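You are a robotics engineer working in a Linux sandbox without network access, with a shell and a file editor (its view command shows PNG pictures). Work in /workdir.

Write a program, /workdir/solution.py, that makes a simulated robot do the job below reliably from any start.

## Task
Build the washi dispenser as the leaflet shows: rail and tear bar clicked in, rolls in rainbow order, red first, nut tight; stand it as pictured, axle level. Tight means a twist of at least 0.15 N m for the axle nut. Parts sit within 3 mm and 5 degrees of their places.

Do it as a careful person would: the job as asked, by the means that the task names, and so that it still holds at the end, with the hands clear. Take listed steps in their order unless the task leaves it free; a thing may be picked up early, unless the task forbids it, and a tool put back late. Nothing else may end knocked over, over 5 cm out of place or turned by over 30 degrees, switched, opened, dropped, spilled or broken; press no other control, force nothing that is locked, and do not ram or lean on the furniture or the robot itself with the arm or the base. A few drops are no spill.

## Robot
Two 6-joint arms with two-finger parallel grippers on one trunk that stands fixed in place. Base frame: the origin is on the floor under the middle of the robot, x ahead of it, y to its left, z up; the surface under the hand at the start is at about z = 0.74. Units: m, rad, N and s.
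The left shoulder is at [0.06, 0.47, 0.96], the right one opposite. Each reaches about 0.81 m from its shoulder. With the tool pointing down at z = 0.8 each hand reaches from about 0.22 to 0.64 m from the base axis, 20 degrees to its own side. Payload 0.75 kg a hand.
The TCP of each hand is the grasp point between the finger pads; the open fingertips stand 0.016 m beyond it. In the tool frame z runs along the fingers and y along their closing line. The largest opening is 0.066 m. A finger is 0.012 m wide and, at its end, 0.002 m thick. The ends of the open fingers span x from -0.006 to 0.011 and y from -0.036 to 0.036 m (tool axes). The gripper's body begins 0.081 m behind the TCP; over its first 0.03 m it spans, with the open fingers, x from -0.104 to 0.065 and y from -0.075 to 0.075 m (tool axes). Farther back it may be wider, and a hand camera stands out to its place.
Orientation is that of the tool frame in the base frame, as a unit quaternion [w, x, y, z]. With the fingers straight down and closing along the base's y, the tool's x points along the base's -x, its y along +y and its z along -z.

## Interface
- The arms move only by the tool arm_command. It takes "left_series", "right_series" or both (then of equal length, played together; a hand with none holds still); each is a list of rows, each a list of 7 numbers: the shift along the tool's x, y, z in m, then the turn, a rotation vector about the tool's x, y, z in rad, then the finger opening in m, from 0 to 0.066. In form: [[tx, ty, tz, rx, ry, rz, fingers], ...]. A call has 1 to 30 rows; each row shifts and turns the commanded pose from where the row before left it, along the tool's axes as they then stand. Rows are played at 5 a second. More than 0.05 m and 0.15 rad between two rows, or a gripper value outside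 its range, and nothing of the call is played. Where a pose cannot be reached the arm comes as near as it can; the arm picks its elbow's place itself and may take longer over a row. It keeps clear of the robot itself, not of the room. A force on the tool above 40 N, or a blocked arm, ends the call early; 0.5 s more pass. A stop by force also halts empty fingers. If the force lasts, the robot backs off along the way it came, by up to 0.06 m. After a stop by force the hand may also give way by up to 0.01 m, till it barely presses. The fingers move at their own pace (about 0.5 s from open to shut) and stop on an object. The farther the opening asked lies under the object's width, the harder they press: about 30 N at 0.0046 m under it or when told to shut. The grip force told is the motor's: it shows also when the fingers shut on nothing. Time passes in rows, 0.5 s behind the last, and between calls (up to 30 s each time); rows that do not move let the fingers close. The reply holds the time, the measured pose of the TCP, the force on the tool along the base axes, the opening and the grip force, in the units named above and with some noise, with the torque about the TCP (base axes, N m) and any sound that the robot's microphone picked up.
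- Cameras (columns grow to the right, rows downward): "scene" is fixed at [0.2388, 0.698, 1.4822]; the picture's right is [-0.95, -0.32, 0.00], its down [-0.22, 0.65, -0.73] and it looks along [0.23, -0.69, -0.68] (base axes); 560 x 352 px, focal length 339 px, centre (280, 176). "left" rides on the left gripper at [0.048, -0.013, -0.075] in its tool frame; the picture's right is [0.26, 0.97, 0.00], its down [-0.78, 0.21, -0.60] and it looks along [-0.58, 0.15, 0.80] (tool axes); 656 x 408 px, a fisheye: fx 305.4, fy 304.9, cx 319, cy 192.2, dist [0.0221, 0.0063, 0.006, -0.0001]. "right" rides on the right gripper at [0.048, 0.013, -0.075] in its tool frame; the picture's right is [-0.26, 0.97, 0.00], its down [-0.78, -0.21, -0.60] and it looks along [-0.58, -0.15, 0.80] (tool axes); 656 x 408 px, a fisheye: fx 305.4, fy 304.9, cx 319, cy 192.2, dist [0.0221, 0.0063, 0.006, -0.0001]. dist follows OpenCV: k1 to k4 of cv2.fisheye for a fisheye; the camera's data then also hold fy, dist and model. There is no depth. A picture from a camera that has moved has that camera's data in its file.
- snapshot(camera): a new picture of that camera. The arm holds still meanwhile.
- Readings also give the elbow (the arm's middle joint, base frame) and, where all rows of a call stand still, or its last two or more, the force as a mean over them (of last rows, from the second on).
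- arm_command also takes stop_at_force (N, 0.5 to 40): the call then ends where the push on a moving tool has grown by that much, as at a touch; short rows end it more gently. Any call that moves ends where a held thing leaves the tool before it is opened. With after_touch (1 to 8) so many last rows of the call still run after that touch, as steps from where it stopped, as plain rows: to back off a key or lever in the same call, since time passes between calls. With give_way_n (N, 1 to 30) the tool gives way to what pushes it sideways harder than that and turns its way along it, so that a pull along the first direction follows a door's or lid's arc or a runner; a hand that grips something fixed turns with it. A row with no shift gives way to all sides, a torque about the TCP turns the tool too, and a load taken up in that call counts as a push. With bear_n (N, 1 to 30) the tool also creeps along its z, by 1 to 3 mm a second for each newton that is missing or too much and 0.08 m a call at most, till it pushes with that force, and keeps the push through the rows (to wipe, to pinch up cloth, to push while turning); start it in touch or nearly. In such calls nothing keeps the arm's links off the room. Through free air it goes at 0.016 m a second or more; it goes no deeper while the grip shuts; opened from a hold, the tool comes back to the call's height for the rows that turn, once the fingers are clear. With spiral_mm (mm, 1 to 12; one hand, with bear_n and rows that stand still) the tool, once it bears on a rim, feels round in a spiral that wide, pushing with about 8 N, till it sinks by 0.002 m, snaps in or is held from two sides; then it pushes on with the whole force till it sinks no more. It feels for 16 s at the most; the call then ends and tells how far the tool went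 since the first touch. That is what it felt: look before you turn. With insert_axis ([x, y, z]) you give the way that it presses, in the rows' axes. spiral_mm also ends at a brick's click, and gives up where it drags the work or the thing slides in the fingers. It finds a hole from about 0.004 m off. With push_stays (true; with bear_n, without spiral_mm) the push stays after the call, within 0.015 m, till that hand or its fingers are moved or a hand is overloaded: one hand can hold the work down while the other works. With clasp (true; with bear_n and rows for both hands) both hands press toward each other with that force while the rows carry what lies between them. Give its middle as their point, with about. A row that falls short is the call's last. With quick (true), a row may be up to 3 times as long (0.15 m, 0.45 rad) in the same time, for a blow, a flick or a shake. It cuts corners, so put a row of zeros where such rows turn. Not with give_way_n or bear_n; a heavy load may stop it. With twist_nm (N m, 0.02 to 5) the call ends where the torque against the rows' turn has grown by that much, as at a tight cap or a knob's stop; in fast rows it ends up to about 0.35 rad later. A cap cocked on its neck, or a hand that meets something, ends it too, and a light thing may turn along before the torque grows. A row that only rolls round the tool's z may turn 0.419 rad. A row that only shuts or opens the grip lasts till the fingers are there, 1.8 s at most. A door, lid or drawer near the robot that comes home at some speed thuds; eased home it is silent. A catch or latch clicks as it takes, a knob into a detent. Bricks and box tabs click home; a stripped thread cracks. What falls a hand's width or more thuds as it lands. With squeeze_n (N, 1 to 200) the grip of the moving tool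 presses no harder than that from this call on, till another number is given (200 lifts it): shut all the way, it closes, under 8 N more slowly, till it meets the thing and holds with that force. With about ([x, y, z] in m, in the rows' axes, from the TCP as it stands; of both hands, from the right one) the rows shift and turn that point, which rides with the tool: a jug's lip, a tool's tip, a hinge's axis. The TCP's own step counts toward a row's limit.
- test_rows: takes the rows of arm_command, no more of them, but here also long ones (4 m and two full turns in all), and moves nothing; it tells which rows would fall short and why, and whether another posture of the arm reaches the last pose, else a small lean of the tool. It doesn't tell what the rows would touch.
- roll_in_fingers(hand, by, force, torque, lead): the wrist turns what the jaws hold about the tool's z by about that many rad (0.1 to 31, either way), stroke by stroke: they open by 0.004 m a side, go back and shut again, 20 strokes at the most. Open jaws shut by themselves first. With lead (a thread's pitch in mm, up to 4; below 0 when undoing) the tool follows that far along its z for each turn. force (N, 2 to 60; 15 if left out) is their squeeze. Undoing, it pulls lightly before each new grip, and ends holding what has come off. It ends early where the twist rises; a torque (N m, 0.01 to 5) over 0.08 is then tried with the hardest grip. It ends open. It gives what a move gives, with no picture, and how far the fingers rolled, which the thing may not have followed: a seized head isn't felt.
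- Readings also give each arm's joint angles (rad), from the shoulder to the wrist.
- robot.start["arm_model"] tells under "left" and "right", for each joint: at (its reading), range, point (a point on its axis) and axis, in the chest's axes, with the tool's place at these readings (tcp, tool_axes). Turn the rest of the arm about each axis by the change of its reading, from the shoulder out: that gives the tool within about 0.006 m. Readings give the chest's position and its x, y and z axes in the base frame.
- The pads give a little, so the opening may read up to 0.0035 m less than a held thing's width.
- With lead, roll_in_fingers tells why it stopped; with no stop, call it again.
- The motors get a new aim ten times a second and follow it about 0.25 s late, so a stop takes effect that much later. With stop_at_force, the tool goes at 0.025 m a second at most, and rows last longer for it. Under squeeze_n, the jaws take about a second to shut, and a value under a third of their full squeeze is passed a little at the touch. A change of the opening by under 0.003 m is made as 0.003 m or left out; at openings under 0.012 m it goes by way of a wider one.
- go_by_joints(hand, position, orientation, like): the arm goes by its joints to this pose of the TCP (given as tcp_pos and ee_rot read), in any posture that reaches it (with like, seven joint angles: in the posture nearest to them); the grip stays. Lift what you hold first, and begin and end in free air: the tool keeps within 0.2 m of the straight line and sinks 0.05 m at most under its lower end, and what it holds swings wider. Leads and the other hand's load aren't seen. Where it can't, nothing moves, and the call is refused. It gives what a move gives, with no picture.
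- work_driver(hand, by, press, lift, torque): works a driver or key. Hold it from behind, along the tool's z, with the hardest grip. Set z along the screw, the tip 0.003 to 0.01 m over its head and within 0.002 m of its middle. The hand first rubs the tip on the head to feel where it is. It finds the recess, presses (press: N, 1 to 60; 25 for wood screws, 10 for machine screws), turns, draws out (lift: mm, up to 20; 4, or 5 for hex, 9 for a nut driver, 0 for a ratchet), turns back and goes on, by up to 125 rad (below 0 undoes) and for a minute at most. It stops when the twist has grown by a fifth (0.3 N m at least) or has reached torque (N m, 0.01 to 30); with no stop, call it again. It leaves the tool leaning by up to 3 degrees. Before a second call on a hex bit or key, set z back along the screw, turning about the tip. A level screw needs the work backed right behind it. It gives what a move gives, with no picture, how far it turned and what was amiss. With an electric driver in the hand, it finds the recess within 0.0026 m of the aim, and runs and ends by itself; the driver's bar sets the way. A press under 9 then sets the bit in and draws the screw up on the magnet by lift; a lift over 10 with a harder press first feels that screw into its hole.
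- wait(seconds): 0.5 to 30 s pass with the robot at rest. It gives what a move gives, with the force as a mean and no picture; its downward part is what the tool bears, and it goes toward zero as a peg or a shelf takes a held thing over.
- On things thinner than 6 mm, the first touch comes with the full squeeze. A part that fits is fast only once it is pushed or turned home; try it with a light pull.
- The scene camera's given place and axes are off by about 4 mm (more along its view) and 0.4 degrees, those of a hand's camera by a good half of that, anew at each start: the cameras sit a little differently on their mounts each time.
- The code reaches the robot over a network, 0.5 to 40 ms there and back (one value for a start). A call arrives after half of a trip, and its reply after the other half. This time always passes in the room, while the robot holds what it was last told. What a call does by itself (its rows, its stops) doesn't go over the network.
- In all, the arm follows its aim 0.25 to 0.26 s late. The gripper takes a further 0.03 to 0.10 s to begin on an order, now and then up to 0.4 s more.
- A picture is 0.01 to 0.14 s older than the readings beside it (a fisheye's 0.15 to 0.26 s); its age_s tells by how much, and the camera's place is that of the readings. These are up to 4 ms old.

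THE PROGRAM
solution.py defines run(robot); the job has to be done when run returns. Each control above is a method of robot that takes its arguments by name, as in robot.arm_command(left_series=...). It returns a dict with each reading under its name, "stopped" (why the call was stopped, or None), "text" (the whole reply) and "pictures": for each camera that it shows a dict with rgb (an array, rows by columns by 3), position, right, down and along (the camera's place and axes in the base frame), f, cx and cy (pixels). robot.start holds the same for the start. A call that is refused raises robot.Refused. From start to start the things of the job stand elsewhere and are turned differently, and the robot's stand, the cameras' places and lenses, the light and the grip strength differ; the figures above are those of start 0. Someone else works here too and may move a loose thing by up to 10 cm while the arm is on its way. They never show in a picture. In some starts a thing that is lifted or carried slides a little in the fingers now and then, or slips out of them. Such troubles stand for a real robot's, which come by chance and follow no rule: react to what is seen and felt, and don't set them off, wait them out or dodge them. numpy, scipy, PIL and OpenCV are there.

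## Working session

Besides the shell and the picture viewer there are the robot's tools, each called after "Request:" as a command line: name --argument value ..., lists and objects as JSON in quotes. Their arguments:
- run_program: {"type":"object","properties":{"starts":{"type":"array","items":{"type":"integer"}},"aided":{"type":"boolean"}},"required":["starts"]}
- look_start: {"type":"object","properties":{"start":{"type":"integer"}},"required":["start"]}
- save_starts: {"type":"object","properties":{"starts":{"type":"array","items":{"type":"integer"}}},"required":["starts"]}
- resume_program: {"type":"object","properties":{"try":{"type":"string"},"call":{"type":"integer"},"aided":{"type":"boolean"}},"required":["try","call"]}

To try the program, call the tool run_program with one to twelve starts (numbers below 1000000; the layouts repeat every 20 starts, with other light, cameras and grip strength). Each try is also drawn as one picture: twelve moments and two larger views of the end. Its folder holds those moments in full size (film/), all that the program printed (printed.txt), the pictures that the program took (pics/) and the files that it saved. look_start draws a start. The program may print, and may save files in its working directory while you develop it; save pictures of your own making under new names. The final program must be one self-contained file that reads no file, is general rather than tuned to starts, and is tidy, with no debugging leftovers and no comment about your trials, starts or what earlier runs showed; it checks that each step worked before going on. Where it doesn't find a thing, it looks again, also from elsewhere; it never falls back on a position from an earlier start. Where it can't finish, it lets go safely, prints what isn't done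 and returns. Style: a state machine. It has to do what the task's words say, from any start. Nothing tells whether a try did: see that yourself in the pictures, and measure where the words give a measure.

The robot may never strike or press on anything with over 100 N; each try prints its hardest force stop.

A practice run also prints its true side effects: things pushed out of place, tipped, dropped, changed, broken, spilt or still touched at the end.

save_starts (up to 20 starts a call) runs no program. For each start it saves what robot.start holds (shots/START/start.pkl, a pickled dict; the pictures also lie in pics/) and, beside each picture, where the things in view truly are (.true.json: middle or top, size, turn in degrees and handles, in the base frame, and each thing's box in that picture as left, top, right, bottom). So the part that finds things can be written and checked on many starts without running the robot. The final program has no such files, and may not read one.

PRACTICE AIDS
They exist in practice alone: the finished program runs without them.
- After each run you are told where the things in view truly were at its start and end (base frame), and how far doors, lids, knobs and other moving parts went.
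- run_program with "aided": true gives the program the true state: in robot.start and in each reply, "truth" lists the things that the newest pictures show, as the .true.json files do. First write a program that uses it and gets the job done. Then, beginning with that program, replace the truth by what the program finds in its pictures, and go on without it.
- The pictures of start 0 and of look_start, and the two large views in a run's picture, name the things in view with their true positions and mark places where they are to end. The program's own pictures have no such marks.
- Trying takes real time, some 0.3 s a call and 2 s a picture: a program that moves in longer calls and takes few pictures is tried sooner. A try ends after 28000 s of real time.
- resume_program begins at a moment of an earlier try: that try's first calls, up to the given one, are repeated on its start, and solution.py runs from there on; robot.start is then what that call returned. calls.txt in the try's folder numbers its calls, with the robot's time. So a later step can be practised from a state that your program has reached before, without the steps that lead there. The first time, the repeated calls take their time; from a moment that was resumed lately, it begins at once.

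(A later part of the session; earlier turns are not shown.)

```bash
cd /workdir; cat dev/trace.py dev/lg.sh dev/sum.py dev/tq2.py
```

```text
import pickle,time,traceback,os,sys
np.set_printoptions(precision=1,suppress=True,linewidth=200)
NAMES={'dispenser axle':'axle','dispenser parts tray':'parts tray','axle nut':'nut',**{c+' striped washi roll':c for c in RAINBOW}}
LOG=open('log.txt','w')
def log(*a): print(*a,file=LOG,flush=True)
RESUME=None
class Spy:
    def __init__(s,r):
        s.r=r;s.start=r.start;s.Refused=r.Refused;s.n=0;s.raw={};s.clock=0;s.note(r.start)
    def note(s,o):
        s.clock=o.get('clock',s.clock)
        for t in o.get('truth',[]):
            n=NAMES.get(t['name'],t['name']);old=s.raw.get(n);s.raw[n]=t
            if old and n in MODELS and G.get('job') and G['job'].world.parents.get(n) is None and length(np.subtract(old['centre'],t['centre']))>.004:
                log('   TRUTH moved #%d'%s.n,n,old['centre'],old['yaw'],'->',s.tell(n))
    def tell(s,n):
        t=s.raw.get(n);return t and '%s yaw %s tilt %s z %s'%(t['centre'][:2],t['yaw'],t['tilt'],t['foot_top_z'])
    def __getattr__(s,name):
        f=getattr(s.r,name)
        def g(**kw):
            s.n+=1
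            try: o=f(**kw)
            except s.Refused as e: log('   #%d REFUSED'%s.n,e);raise
            s.note(o)
            extra=[l for l in o['text'].split('\n') if not l.replace('left','right').startswith(('right_tcp','right_ee','right_force','right_mean','right_wrist','right_grip','right_joint','right_elbow','clock','chest','right joints'))]
            if name!='snapshot' and (extra or o['stopped']): log('   #%d TEXT'%s.n,[e.replace('; the commanded pose is now the measured one','').replace('approached as far as the arm can','') for e in extra])
            if name!='snapshot': s.last=o
            if 'twist_nm' in kw: s.twist=o
            return o
        return g
G={}
class Pk(pickle.Pickler):
    def persistent_id(s,o):
        if isinstance(o,Spy): return 'robot'
        if isinstance(o,State): return 'State.'+o.name
        if isinstance(o,type) and globals().get(o.__name__) is o and o.__module__==Job.__module__: return o.__name__
class Up(pickle.Unpickler):
    def persistent_load(s,k): return G['spy'] if k=='robot' else eval(k)
def overlay(pic,fits,s=2):
    im=cv2.resize(np.clip(pic.image,0,255).astype(np.uint8),None,fx=s,fy=s,interpolation=cv2.INTER_LINEAR)
    for f in fits:
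        ok=getattr(f,'found',None)
        for i,u in enumerate(f.pixels):
            c=(0,255,0) if ok is not None and len(ok)==len(f.pixels) and ok[i] else (255,0,255)
            cv2.circle(im,(int((u[0]+.5)*s),int((u[1]+.5)*s)),1,c,-1)
    return im
def patch(cls,name):
    def deco(f):
        old=getattr(cls,name,None)
        if old: setattr(cls,name,lambda *a,**k:f(old,*a,**k))
    return deco
def p6(T): return '%s%s'%(T[:3,3]/MM,turn_of(T)/DEG)
FITS=[]
@patch(World,'fit')
def _(old,s,*a):
    r=old(s,*a);FITS.append(r[0]);return r
@patch(World,'learn')
def _(old,s,sl,fit):
    G['learnt']=fit;return old(s,sl,fit)
@patch(World,'see')
def _(old,s,pic,name,*a,**k):
    FITS.clear();G['learnt']=None;r=old(s,pic,name,*a,**k);n=G['spy'].n
    if not FITS: log('  see',n,pic.side[0],name,'no guesses');return r
    f=G['learnt'] or max(FITS,key=lambda f:f.support)
    log('  see',n,pic.side[0],name,r,'%d/%.2f/%.1f g%d'%(f.count,f.support,f.surprise,FITS.index(f)),(s.parents[name] or '')[:1],p6(s.anchors[name]),G['spy'].tell(name) if s.parents[name] not in SIDES or not r else '')
    cv2.imwrite('v%04d_%s_%s.jpg'%(n,pic.side[0],name.replace(' ','')),overlay(pic,[f])[...,::-1],[1,80])
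    return r
@patch(Arm,'settle')
def _(old,s,goal,point=TIPS,**k):
    n=G['spy'].n;e=s.miss(goal,point)
    try: return old(s,goal,point,**k)
    finally: log('  settle',G['spy'].n,s.side[0],e,'->',s.miss(goal,point),G['spy'].n-n)
MOT=open('motion.txt','w')
@patch(Arm,'follow')
def _(old,s,path,learn=0.0,**k):
    b=s.bias
    try: old(s,path,learn,**k)
    finally: print(G['spy'].n,s.side[0],learn,'q',s.plan.round(2).tolist(),'err',((s.joints-s.plan)*1e3).round().astype(int),'bias',(b*1e3).round().astype(int),'miss',s.miss(s.planned),file=MOT,flush=True)
@patch(Arm,'sink')
def _(old,s,goal,*a,**k):
    n=G['spy'].n;r=old(s,goal,*a,**k);log('  sink',G['spy'].n,s.side[0],s.miss(goal),G['spy'].n-n,s.reply[s.side+'_force']);return r
@patch(Arm,'fingers')
def _(old,s,w,*a,**k):
    old(s,w,*a,**k)
    if w==0: G['q']=s.joints[5]
    if w==0: log('  shut',G['spy'].n,s.side[0],'%.1f'%(s.opening/MM),s.reply[s.side+'_grip_force'])
@patch(Job,'turn_nut')
def _(old,s,*a,**k):
    r=old(s,*a,**k);o=G['spy'].twist;q=G['q']
    log('  turn',G['spy'].n,a,r,'by %.0f'%((s.right.joints[5]-q)/DEG),'%.1f'%(s.right.opening/MM),o['right_wrist_torque'],o['right_force'],G['spy'].tell('nut'));return r
@patch(Bench,'choose_grasp')
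def _(old,s,arm,name,*a,**k):
    g=old(s,arm,name,*a,**k);T=s.world.where(name)@g
    log('  grasp',name,'tilt %.0f'%(180-lean_of(T)/DEG),'q',s.world.joints_for(arm.side,T).round(2).tolist());return g
for _n in [n for n in dir(Job) if n.startswith('on_')]:
    @patch(Job,_n)
    def _(old,s):
        try: return old(s)
        except Setback as e: log('SETBACK #%d'%G['spy'].n,str(e)[:50],[G['spy'].tell(n) for n in map(s.load,s.arms) if n],'@',' < '.join(f.name for f in traceback.extract_tb(e.__traceback__)[::-1] if f.name not in('_','<lambda>')));raise
def run(robot):
    spy=G['spy']=Spy(robot)
    try:
        if RESUME and robot.start.get('clock',1)>0:
            cks=[Up(open('/workdir/runs/%s_start%s/ck%04d.pkl'%(*c.split(':')[:2],int(c.split(':')[2])),'rb')).load() for c in RESUME.split()]
            st=robot.start
            def far(c):
                w=c[0].world
                if 'far_hook' in globals(): return sum(length(np.subtract(c[2][k]['centre'],v['centre'])) for k,v in spy.raw.items() if k in c[2])
                if 'left_tcp_pos' in st: return sum(length(w.chains[k].forward(w.joints[k])[0][:3,3]-st[k+'_tcp_pos']) for k in SIDES)
                return sum(length((w.chains[k].forward(w.joints[k])[0]@w.mounts[k])[:3,3]-p['position']) for k,p in st['pictures'].items() if k in SIDES)
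            job,spy.n,spy.raw=c=min(cks,key=far);log('resumed',spy.n,far(c))
            if 'prepare' in globals(): prepare(job)
        else: job=Job(spy)
        G['job']=job;t0=time.time();setbacks=0
        while job.state is not State.DONE:
            pics,job.world.pictures=job.world.pictures,{}
            for a in job.arms: a.reply={k:v for k,v in a.reply.items() if k!='pictures'}
            Pk(open('ck%04d.pkl'%spy.n,'wb')).dump((job,spy.n,spy.raw));job.world.pictures=pics
            log('STATE #%d'%spy.n,job.state.name,job.todo[:1],'clock %.0f real %.0f cpu %.0f'%(spy.clock,time.time()-t0,time.process_time()))
            setbacks+=job.state is State.RECOVER
            if setbacks>globals().get('MOST',99) or globals().get('STOP',lambda j:0)(job): print('halt');break
            job.step()
        log('END #%d'%spy.n,job.todo,'setbacks',setbacks,'clock %.0f real %.0f'%(spy.clock,time.time()-t0))
        for n in PARTS: log('  final',n,spy.tell(n))
    except Exception: log(traceback.format_exc());print('EXC')
#!/bin/bash
# lg.sh run start from to [width]
python3 - "$@" <<'P'
import sys,re
r,s,a,b=sys.argv[1:5];w=int(sys.argv[5]) if len(sys.argv)>5 else 150;n=0
for l in open('/workdir/runs/%s_start%s/log.txt'%(r,s)):
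    m=re.match(r'\s*(?:see|settle|sink|shut|turn) (\d+)',l) or re.search(r'#(\d+)',l)
    if m: n=int(m.group(1))
    if int(a)<=n<=int(b): print(re.sub(' +',' ',l.rstrip())[:w])
P
import sys,glob,re
for d in sorted(glob.glob('/workdir/runs/%s*'%sys.argv[1]),key=lambda d:int(d.split('start')[1])):
    L=open(d+'/log.txt').read().split('\n');st=''
    print('==',d.split('/')[-1],'pecks',end=' ')
    k={};
    for l in L:
        if l.startswith('STATE'): st=' '.join(l.split()[2:4])[:9]
        if l.startswith('  sink') and st.startswith('FIT'): k[st[6:8]]=k.get(st[6:8],0)+1
    print(*['%s%d'%i for i in k.items()],'clicks',sum(' CLICK ' in l for l in L),'snaps',sum('heard: snap' in l for l in L),'turns',' '.join(('T' if 'True' in l else '')+l.split(' by ')[1].split()[0] if 'True' in l else '.' for l in L if l.startswith('  turn')).replace('. ','.'))
    for i,l in enumerate(L):
        if l.startswith('STATE'): st=' '.join(l.split('clock')[0].split()[2:])
        if re.search('SETBACK|TEXT|REFUSED|END',l) and "['heard: snap']" not in l and 'torque grew' not in l: print('  ',st if 'END' not in l else '',re.sub(r"\['(\w+ ?\w*)', .*\] set",r"\1.. set",l.strip())[:200])
        if 'TRUTH' in l and not st.startswith(('LAY','INSP','MAKE')) and not(st.startswith('PLACE') and 'axle' in l and any('shut' in x for x in L[i-8:i])): print('  ',st,l.strip()[:130])
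        if l.startswith('Traceback'): print('\n'.join(L[-7:]))
import glob,re,sys,numpy as np
R=[]
for run in sys.argv[1:]:
  for d in sorted(glob.glob('/workdir/runs/%s*'%run),key=lambda d:int(d.split('start')[1])):
    L=open(d+'/log.txt').read().split('\n');on=False;ys=[];g=[];first=None;tot=0
    for i,l in enumerate(L):
        if l.startswith('STATE'): on='TIGHTEN' in l or 'RUN_D' in l or ('CHECK' in l and 'nut' in l)
        if on and (l.startswith('  turn') or ' r nut' in l):
            y=float(l.split('yaw ')[1].split()[0])
            if ys: tot+=(ys[-1]-y+60)%360-60
            ys.append(y)
            if first is None and l.startswith('  turn') and 'True' in l: first=tot-(p0-p)
        if on and (' r end plate' in l or ' r axle' in l):
            p=float(l.split('yaw ')[1].split()[0])
            if not ys: p0=p
        if on and l.startswith('  shut') and ' r ' in l: g.append(float(l.split()[-1]))
    if g: R.append((round(np.mean(g),1),d.split('/')[-1],first,tot-(p0-p),len(g)))
for r in sorted(R): print(*r)
```

```bash
cd /workdir; dev/lg.sh 043 18 426 486 170; echo; dev/lg.sh 043 1 431 488 170; grep -E "^(44[0-9]|48[0-9]) " runs/043_start18/motion.txt | cut -c1-200
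```

```text
 see 436 l axle True 180/0.85/0.6 g0 [391. -20.9 740.2][ 0.1 -0. -55. ] [0.376, -0.008] yaw -55.0 tilt 0 z [0.74, 0.861]
 see 437 r axle True 64/0.94/0.8 g0 [391.3 -21.4 740.2][ 0.1 -0. -54.9] [0.376, -0.008] yaw -55.0 tilt 0 z [0.74, 0.861]
 settle 442 l [ 1.5 -0. 11.4] -> [ 0.5 -0. 0.5] 1
 settle 445 l [-0.4 0.2 -0.6] -> [ 0. 0.6 -0.7] 2
 #446 TEXT ['heard: snap']
 shut 446 l 15.0 32.9
EXP 449 drawn ([0.74, 0.863], 1) ([0.841, 0.852], 1) ([0.743, 0.851], 1) ([0.744, 0.852], 1)
 see 456 l axle True 180/0.83/1.3 g0 [389.2 -19.2 740.2][ 0.1 -0. -56.8] [0.375, -0.005] yaw -57.0 tilt 0 z [0.74, 0.861]
 see 457 r axle True 63/0.94/1.1 g0 [389.8 -19. 740.2][ 0.1 -0. -56.8] [0.375, -0.005] yaw -57.0 tilt 0 z [0.74, 0.861]
 settle 462 r [-3. -0.6 1.8] -> [-0.6 0.4 -1.1] 3
 sink 465 r [ 0.7 -0.2 0.1] 3 [1.9, 3.6, 8.0]
 see 479 l axle True 176/0.85/0.5 g0 [389.7 -19.3 740.2][ 0.1 -0. -56.7] [0.375, -0.005] yaw -57.0 tilt 0 z [0.74, 0.861]
 see 480 r axle True 62/0.94/0.2 g0 [389.9 -19.4 740.2][ 0.1 -0. -56.7] [0.375, -0.005] yaw -57.0 tilt 0 z [0.74, 0.861]
 #485 TEXT ["right hand out of reach, : row 1 (row 1: the arm would meet the robot's body; short by 0.003 m and 0.07 rad)"]
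SETBACK #485 the right hand was stopped: out of reach [] @ check < send < follow < move < draw_back < on_reclick
STATE #485 RECOVER [] clock 814 real 954 cpu 24

 see 441 l axle True 183/0.87/0.4 g0 [348.2 -18.9 740. ][ 0. -0.1 -53.1] [0.337, -0.012] yaw -53.0 tilt 0 z [0.74, 0.861]
 see 442 r axle True 64/0.94/0.3 g0 [348.3 -19. 740. ][ 0. -0.1 -53.1] [0.337, -0.012] yaw -53.0 tilt 0 z [0.74, 0.861]
 settle 451 l [ 0.4 -0.7 8.9] -> [ 1.8 -0. 1.7] 5
 settle 454 l [-4.5 -0.4 -1.9] -> [-0.8 0.2 -0.2] 2
 shut 455 l 15.3 23.4
EXP 458 drawn ([0.74, 0.861], 0) ([0.841, 0.85], 0) ([0.742, 0.85], 0) ([0.746, 0.854], 0)
 see 465 l axle True 181/0.84/1.3 g0 [349.8 -17.7 740. ][ 0. -0.1 -56.4] [0.339, -0.01] yaw -57.0 tilt 0 z [0.74, 0.861]
 see 466 r axle True 64/0.94/0.3 g0 [349.7 -17.9 740. ][ 0. -0.1 -56.4] [0.339, -0.01] yaw -57.0 tilt 0 z [0.74, 0.861]
 settle 470 r [-3. -1. 0.9] -> [0.1 0.8 0.4] 2
 sink 473 r [ 0.1 -0.5 1.3] 3 [-2.4, -5.6, 5.8]
 #476 TEXT ['heard: snap']
 see 482 l axle True 179/0.85/0.4 g0 [350. -18.1 740. ][ 0. -0.1 -56.4] [0.339, -0.01] yaw -57.0 tilt 0 z [0.74, 0.861]
 see 483 r axle True 65/0.94/0.8 g0 [349.6 -18.2 740. ][ 0. -0.1 -56.5] [0.339, -0.01] yaw -57.0 tilt 0 z [0.74, 0.861]
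 #487 TEXT ["right hand out of reach, : row 5 (row 5: the arm would meet the robot's body; short by 0.022 m and 0.0 rad)"]
SETBACK #487 the right hand was stopped: out of reach [] @ check < send < follow < move < draw_back < on_reclick
STATE #487 RECOVER [] clock 820 real 951 cpu 24
441 l 0.5 q [-0.95, 0.62, 2.31, -0.11, -1.13, 0.1] err [ 4 -9  0  3  4 -5] bias [  1 -24  -6   0  -4  -2] miss [ 1.5 -0.   3.5]
442 l 0.8 q [-0.95, 0.65, 2.3, -0.11, -1.15, 0.1] err [ 0  1 -1 -3 -3  1] bias [ -1 -20  -6  -1  -6   0] miss [ 0.5 -0.   0.5]
443 l 0.0 q [-0.95, 0.69, 2.13, -0.11, -1.03, 0.1] err [-1 -2  1 -3  7  8] bias [  0 -20  -6   1  -4   0] miss [-0.4  0.2 -0.6]
444 l 0.8 q [-0.95, 0.69, 2.13, -0.11, -1.03, 0.1] err [ 0 -3  2  9  5 -1] bias [  0 -20  -6   1  -4   0] miss [-1.5 -0.4 -0.1]
445 l 0.55 q [-0.95, 0.69, 2.13, -0.11, -1.03, 0.1] err [ -3   2   1 -10  -4   3] bias [  0 -18  -7  -5  -8   0] miss [ 0.   0.6 -0.7]
447 l 0.0 q [-0.95, 0.68, 2.13, -0.11, -1.02, 0.1] err [-3  2  0 -7  9  1] bias [  1 -19  -8   0  -6  -1] miss [-0.6  0.4 -3. ]
481 r 0.5 q [1.14, -0.3, 2.38, -0.11, 0.65, 0.3] err [-13 -15   9   8 -17 -17] bias [  0   4 -21   2  11  14] miss [ 2.8 -0.6  2.9]
485 r 0.5 q [1.22, 0.51, 1.91, -1.43, 0.48, -0.39] err [0 0 0 0 0 0] bias [  7  12 -26  -2  19  23] miss [0. 0. 0.]
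```

```bash
cd /workdir; cat src/10_models.py
```

```text
# -------------------------------------------------------------------- models

# How the colour changes from just outside an edge to just inside it.
WHITE = (0.0, 0.0, 1.0)
HOLE = (-0.33, -0.33, -0.33)
TRAY_INSIDE = (-1.0, 0.0, 0.3)
BLACK = (-0.5, -0.5, 0.0)
WARM = (0.0, 0.0, 0.0)              # wood or brass, before anything less warm

TAPES = {"red": (0.9, -0.55, -0.35), "orange": (0.8, -0.1, -0.7), "yellow": (0.5, 0.4, -0.9),
         "green": (-0.7, 1.0, -0.3), "blue": (-0.8, 0.0, 0.8), "purple": (0.2, -1.0, 0.8)}
RAINBOW = tuple(TAPES)
HUES = np.array([5, 26, 50, 105, 212, 290]) * DEG

# The dispenser's frame: z along the axle, from the outer face of its plate.
PLATE = np.array([(-62, -31), (30, -31), (30, 11), (14, 25), (-30, 25), (-62, 17)]) * MM
PLATE_THICK = 9 * MM
RAIL_AT = np.array([-37.95, -19.45, 0]) * MM
BAR_AT = np.array([-51.95, 3, 0]) * MM
SOCKET_FLOOR, AXLE_TOP, STUD_TOP = 2 * MM, 101 * MM, 121 * MM
ROD_LENGTH, ROLL_WIDTH, NUT_HEIGHT = 108 * MM, 15 * MM, 11 * MM
LAID = turned(np.pi / 2 * X, PLATE[0, 1] * Y)       # tipped over the plate's straight edge
TRAYS = ("tape tray", "parts tray")
TRAY_SIZE = np.array([260, 280]) * MM
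STANDS = {"foot rail": np.array([-50, 70, 6]) * MM, "tear bar": np.array([50, 70, 6]) * MM}

# The middle between the finger tips, in the tool's frame.
TIPS = np.array([4.2, -0.7, 16]) * MM


def circle(radius, centre=(0, 0, 0), corners=48):
    angles = np.arange(corners) * 2 * np.pi / corners
    return radius * MM * np.c_[np.cos(angles), np.sin(angles)] + np.asarray(centre)[:2]


def box(width, depth, centre=(0, 0, 0)):
    signs = np.array([(-1, -1), (1, -1), (1, 1), (-1, 1)])
    return signs * [width * MM / 2, depth * MM / 2] + np.asarray(centre)[:2]


def edge_rows(points, along, outward, colour):
    """Edge samples, a row each: point, direction, way out of the thing, colour step."""
    return np.hstack([np.broadcast_to(part, np.shape(points)) for part in (points, along, outward, colour)])


class Mark:
    """A convex outline drawn on a face that looks along z."""

    planes = None

    def __init__(self, outline, height, colour, step=2.5):
        self.top, self.colour, self.step = height, colour, step * MM
        self.corners = np.c_[outline, np.zeros(len(outline))]
        sides = np.roll(self.corners, -1, axis=0) - self.corners
        self.along = unit(sides)
        self.outward = np.cross(self.along, Z)
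        if len(outline) > 8:
            count = int(np.clip(length(sides).sum() / self.step, 12, len(outline)))
            samples = [(i * len(outline) // count, 0.5) for i in range(count)]
        else:
            samples = []
            for i, size in enumerate(length(sides)):
                inset = min(3 * MM / size, 0.35)
                shares = np.linspace(inset, 1 - inset, max(2, int(size / self.step)))
                samples += [(i, share) for share in shares]
        self.side, share = map(np.array, zip(*samples))
        self.points = self.corners[self.side] + share[:, None] * sides[self.side]

    def ring(self, height):
        return edge_rows(self.points + height * Z, self.along[self.side], self.outward[self.side], self.colour)

    def edges(self, eye):
        rows = self.ring(self.top)
        return rows[unit(eye - rows[:, :3])[:, 2] > 0.2]


class Slab(Mark):
    """A prism that hides what is behind it and shows the outline of its top."""

    def __init__(self, outline, bottom, top, colour, step=2.5):
        super().__init__(outline, top, colour, step)
        self.bottom = bottom
        walls = np.c_[self.outward, -np.sum(self.outward * self.corners, axis=1) - 1.5 * MM]
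        self.planes = np.vstack([walls[::max(1, len(walls) // 12)], [0, 0, 1, -top], [0, 0, -1, bottom]])


class Post(Slab):
    """A prism that shows its silhouette; `ends` are the heights at which that closes."""

    def __init__(self, outline, bottom, top, colour, ends=(None, None), step=1.5):
        super().__init__(outline, bottom, top, colour, step)
        self.ends = ends

    def edges(self, eye):
        rows = [np.zeros((0, 12))]
        if self.colour is None:
            return rows[0]
        facing = np.sum((eye - self.corners) * self.outward, axis=1) > 0
        heights = np.arange(self.bottom + 3 * MM, self.top - 2 * MM, 3 * MM)
        for i in np.flatnonzero(facing != np.roll(facing, 1)):
            rows.append(edge_rows(self.corners[i] + heights[:, None] * Z, Z,
                                  self.outward[i] + self.outward[i - 1], self.colour))
        for height, end_seen in zip(self.ends, (eye[2] < self.bottom, eye[2] > self.top)):
            if height is not None:
                rows.append(self.ring(height)[facing[self.side] != end_seen])
        return np.vstack(rows)


class Lid(Mark):
    """The outline of a top, but only where no side face lies behind it in the picture."""

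    def edges(self, eye):
        rows = super().edges(eye)
        return rows[np.sum(unit(eye - rows[:, :3]) * rows[:, 6:9], axis=1) < 0.03]


class Hull:
    """A convex lump that only hides things."""

    def __init__(self, points, margin=1.5):
        self.planes = ConvexHull(points).equations - [0, 0, 0, margin * MM]

    def edges(self, eye):
        return np.zeros((0, 12))


class Finger(Hull):
    """A finger on the tool's +y or -y side, with the edges that its own camera sees."""

    def __init__(self, sign, opening):
        self.sign = sign
        tip = [(-0.72, 0, 16), (9.2, 0, 16), (9.18, 1.92, 16), (-0.72, 1.92, 16)]
        root = [(-21.37, 5.83, -40), (20.5, 5.83, -40), (20.31, 26.38, -40), (-21, 26, -40)]
        self.corners = self.place(tip + root, sign, opening)
        super().__init__(self.corners)
        self.planes[self.planes[:, 1] * sign < -0.9, 3] += 1.5 * MM

    @staticmethod
    def place(points, sign, opening):
        return (np.array(points) * MM + opening / 2 * Y) * [1, sign, 1] + TIPS[1] * Y

    def edges(self, eye):
        lines = [(0, 4, np.linspace(0.08, 0.92, 14), -X - self.sign * Y), (0, 1, np.linspace(0.25, 0.75, 5), Z)]
        if eye[1] * self.sign > 0:
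            lines.append((2, 6, np.linspace(0.05, 0.7, 14), X + self.sign * Y))
        rows = []
        for first, last, shares, outward in lines:
            line = self.corners[last] - self.corners[first]
            rows.append(edge_rows(self.corners[first] + shares[:, None] * line, unit(line), outward, BLACK))
        return np.vstack(rows)


def gripper_model(opening):
    knuckle = [(x, y, z) for y in (6, 30) for x, z in ((-22, -38), (21, -38), (31, -50), (-32, -80), (29, -80))]
    return ([Finger(sign, opening) for sign in (-1, 1)]
            + [Hull(Finger.place(knuckle, sign, opening)) for sign in (-1, 1)])


def plate_model(play, bottom=0.0):
    top = bottom + PLATE_THICK
    return [Slab(PLATE, bottom, top, WHITE, step=3), Mark(circle(6 + play, RAIL_AT), top, HOLE, step=2),
            Mark(box(4 + 2 * play, 16 + 2 * play, BAR_AT), top, HOLE, step=2)]


def nut_model(bottom=0.0):
    ends = bottom, bottom + NUT_HEIGHT
    return [Post(circle(11.7), *ends, WARM, ends, 2), Mark(circle(3), ends[1], HOLE, step=1)]


def roll_model(colour):
    return [Post(circle(22), 0, ROLL_WIDTH, None), Lid(circle(22), ROLL_WIDTH, colour),
            Mark(circle(16.5), ROLL_WIDTH, 0.1 - np.array(colour))]


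def dispenser_model():
    heights = PLATE_THICK + ROLL_WIDTH * np.arange(7)
    return [Post(PLATE, 0, PLATE_THICK, None), *plate_model(0.5, AXLE_TOP), *nut_model(AXLE_TOP + PLATE_THICK),
            Post(circle(6, RAIL_AT), PLATE_THICK, AXLE_TOP, None), Post(box(4, 16, BAR_AT), PLATE_THICK, AXLE_TOP, WARM),
            *(Post(circle(22), *ends, colour) for *ends, colour in zip(heights, heights[1:], TAPES.values()))]


def tray_model():
    width, depth = TRAY_SIZE / MM
    walls = [outline for sign in (-1, 1) for outline in (box(5, depth, sign * (width - 5) / 2 * MM * X),
                                                         box(width, 5, sign * (depth - 5) / 2 * MM * Y))]
    return ([Mark(box(width - 10, depth - 10), 11 * MM, TRAY_INSIDE, step=7)]
            + [Post(outline, 0, 11 * MM, None) for outline in walls])


MODELS = {
    "tape tray": tray_model(),
    "parts tray": tray_model() + [Post(box(36, 36, STANDS["foot rail"]), 6 * MM, 31 * MM, None),
                                  Post(box(30, 36, STANDS["tear bar"]), 6 * MM, 31 * MM, None)],
    "axle": plate_model(0.25) + [Post(circle(14), PLATE_THICK, AXLE_TOP, WARM, (PLATE_THICK, 99.5 * MM), 3),
                                 Post(circle(3), AXLE_TOP, STUD_TOP, None)],
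    "foot rail": [Post(circle(6), 0, ROD_LENGTH, WARM, (0.5 * MM, ROD_LENGTH - 0.5 * MM))],
    "tear bar": [Post(box(4, 16), 0, ROD_LENGTH, WARM, (0, ROD_LENGTH))],
    "end plate": plate_model(0.5) + [Mark(circle(3.5), PLATE_THICK, HOLE, step=1.5)],
    "nut": nut_model(),
    **{name: roll_model(colour) for name, colour in TAPES.items()},
    "dispenser": dispenser_model(),
}


@dataclass(frozen=True)
class Part:
    """How a part is handled; lengths in mm, angles in degrees."""

    side: str               # the hand that takes it
    grip: tuple             # where the finger tips go, in the part's frame
    width: float            # what the fingers read when they hold it
    opening: float
    seat: tuple = (0, 0, 0)  # where it is let go, in the dispenser's frame
    mouth: float = 0        # the height at which it starts to go on or in
    facing: float = 0       # the way the hand faces then
    period: float = 0       # the turn after which it looks the same; 0 for a round one
    squeeze: float = 200
    lift: float = 35        # how far it is lifted off its place
    flat: bool = False      # the fingers need its two flat sides


# Other ways than upright in which a thing may lie, and the turn after which it then looks the same.
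RESTS = {"dispenser": [(LAID, 360)]}

PARTS = {
    "axle": Part("right", (0, 0, 88), 27.4, 50, period=360, lift=18),
    "foot rail": Part("right", (0, 0, 76), 10.8, 24, (*RAIL_AT[:2] / MM, 3), 9, 70, lift=50),
    "tear bar": Part("right", (0, 0, 84), 3.2, 16, (*BAR_AT[:2] / MM, 3), 9, 90, 180, lift=50, flat=True),
    **{name: Part("left", (0, 0, 3.5), 43, 56, (0, 0, 9 + 15 * i), 101, 15, squeeze=12)
       for i, name in enumerate(RAINBOW)},
    "end plate": Part("right", (-18, -3, -8), 55, 66, (0, 0, 101), 121, 180, 360, flat=True),
    "nut": Part("right", (0, 0, 2), 22.7, 34, (0, 0, 116), 121, 140),
    "dispenser": Part("right", (-16, -3, 96), 55, 66, facing=180, period=360, lift=18, flat=True),
}
```

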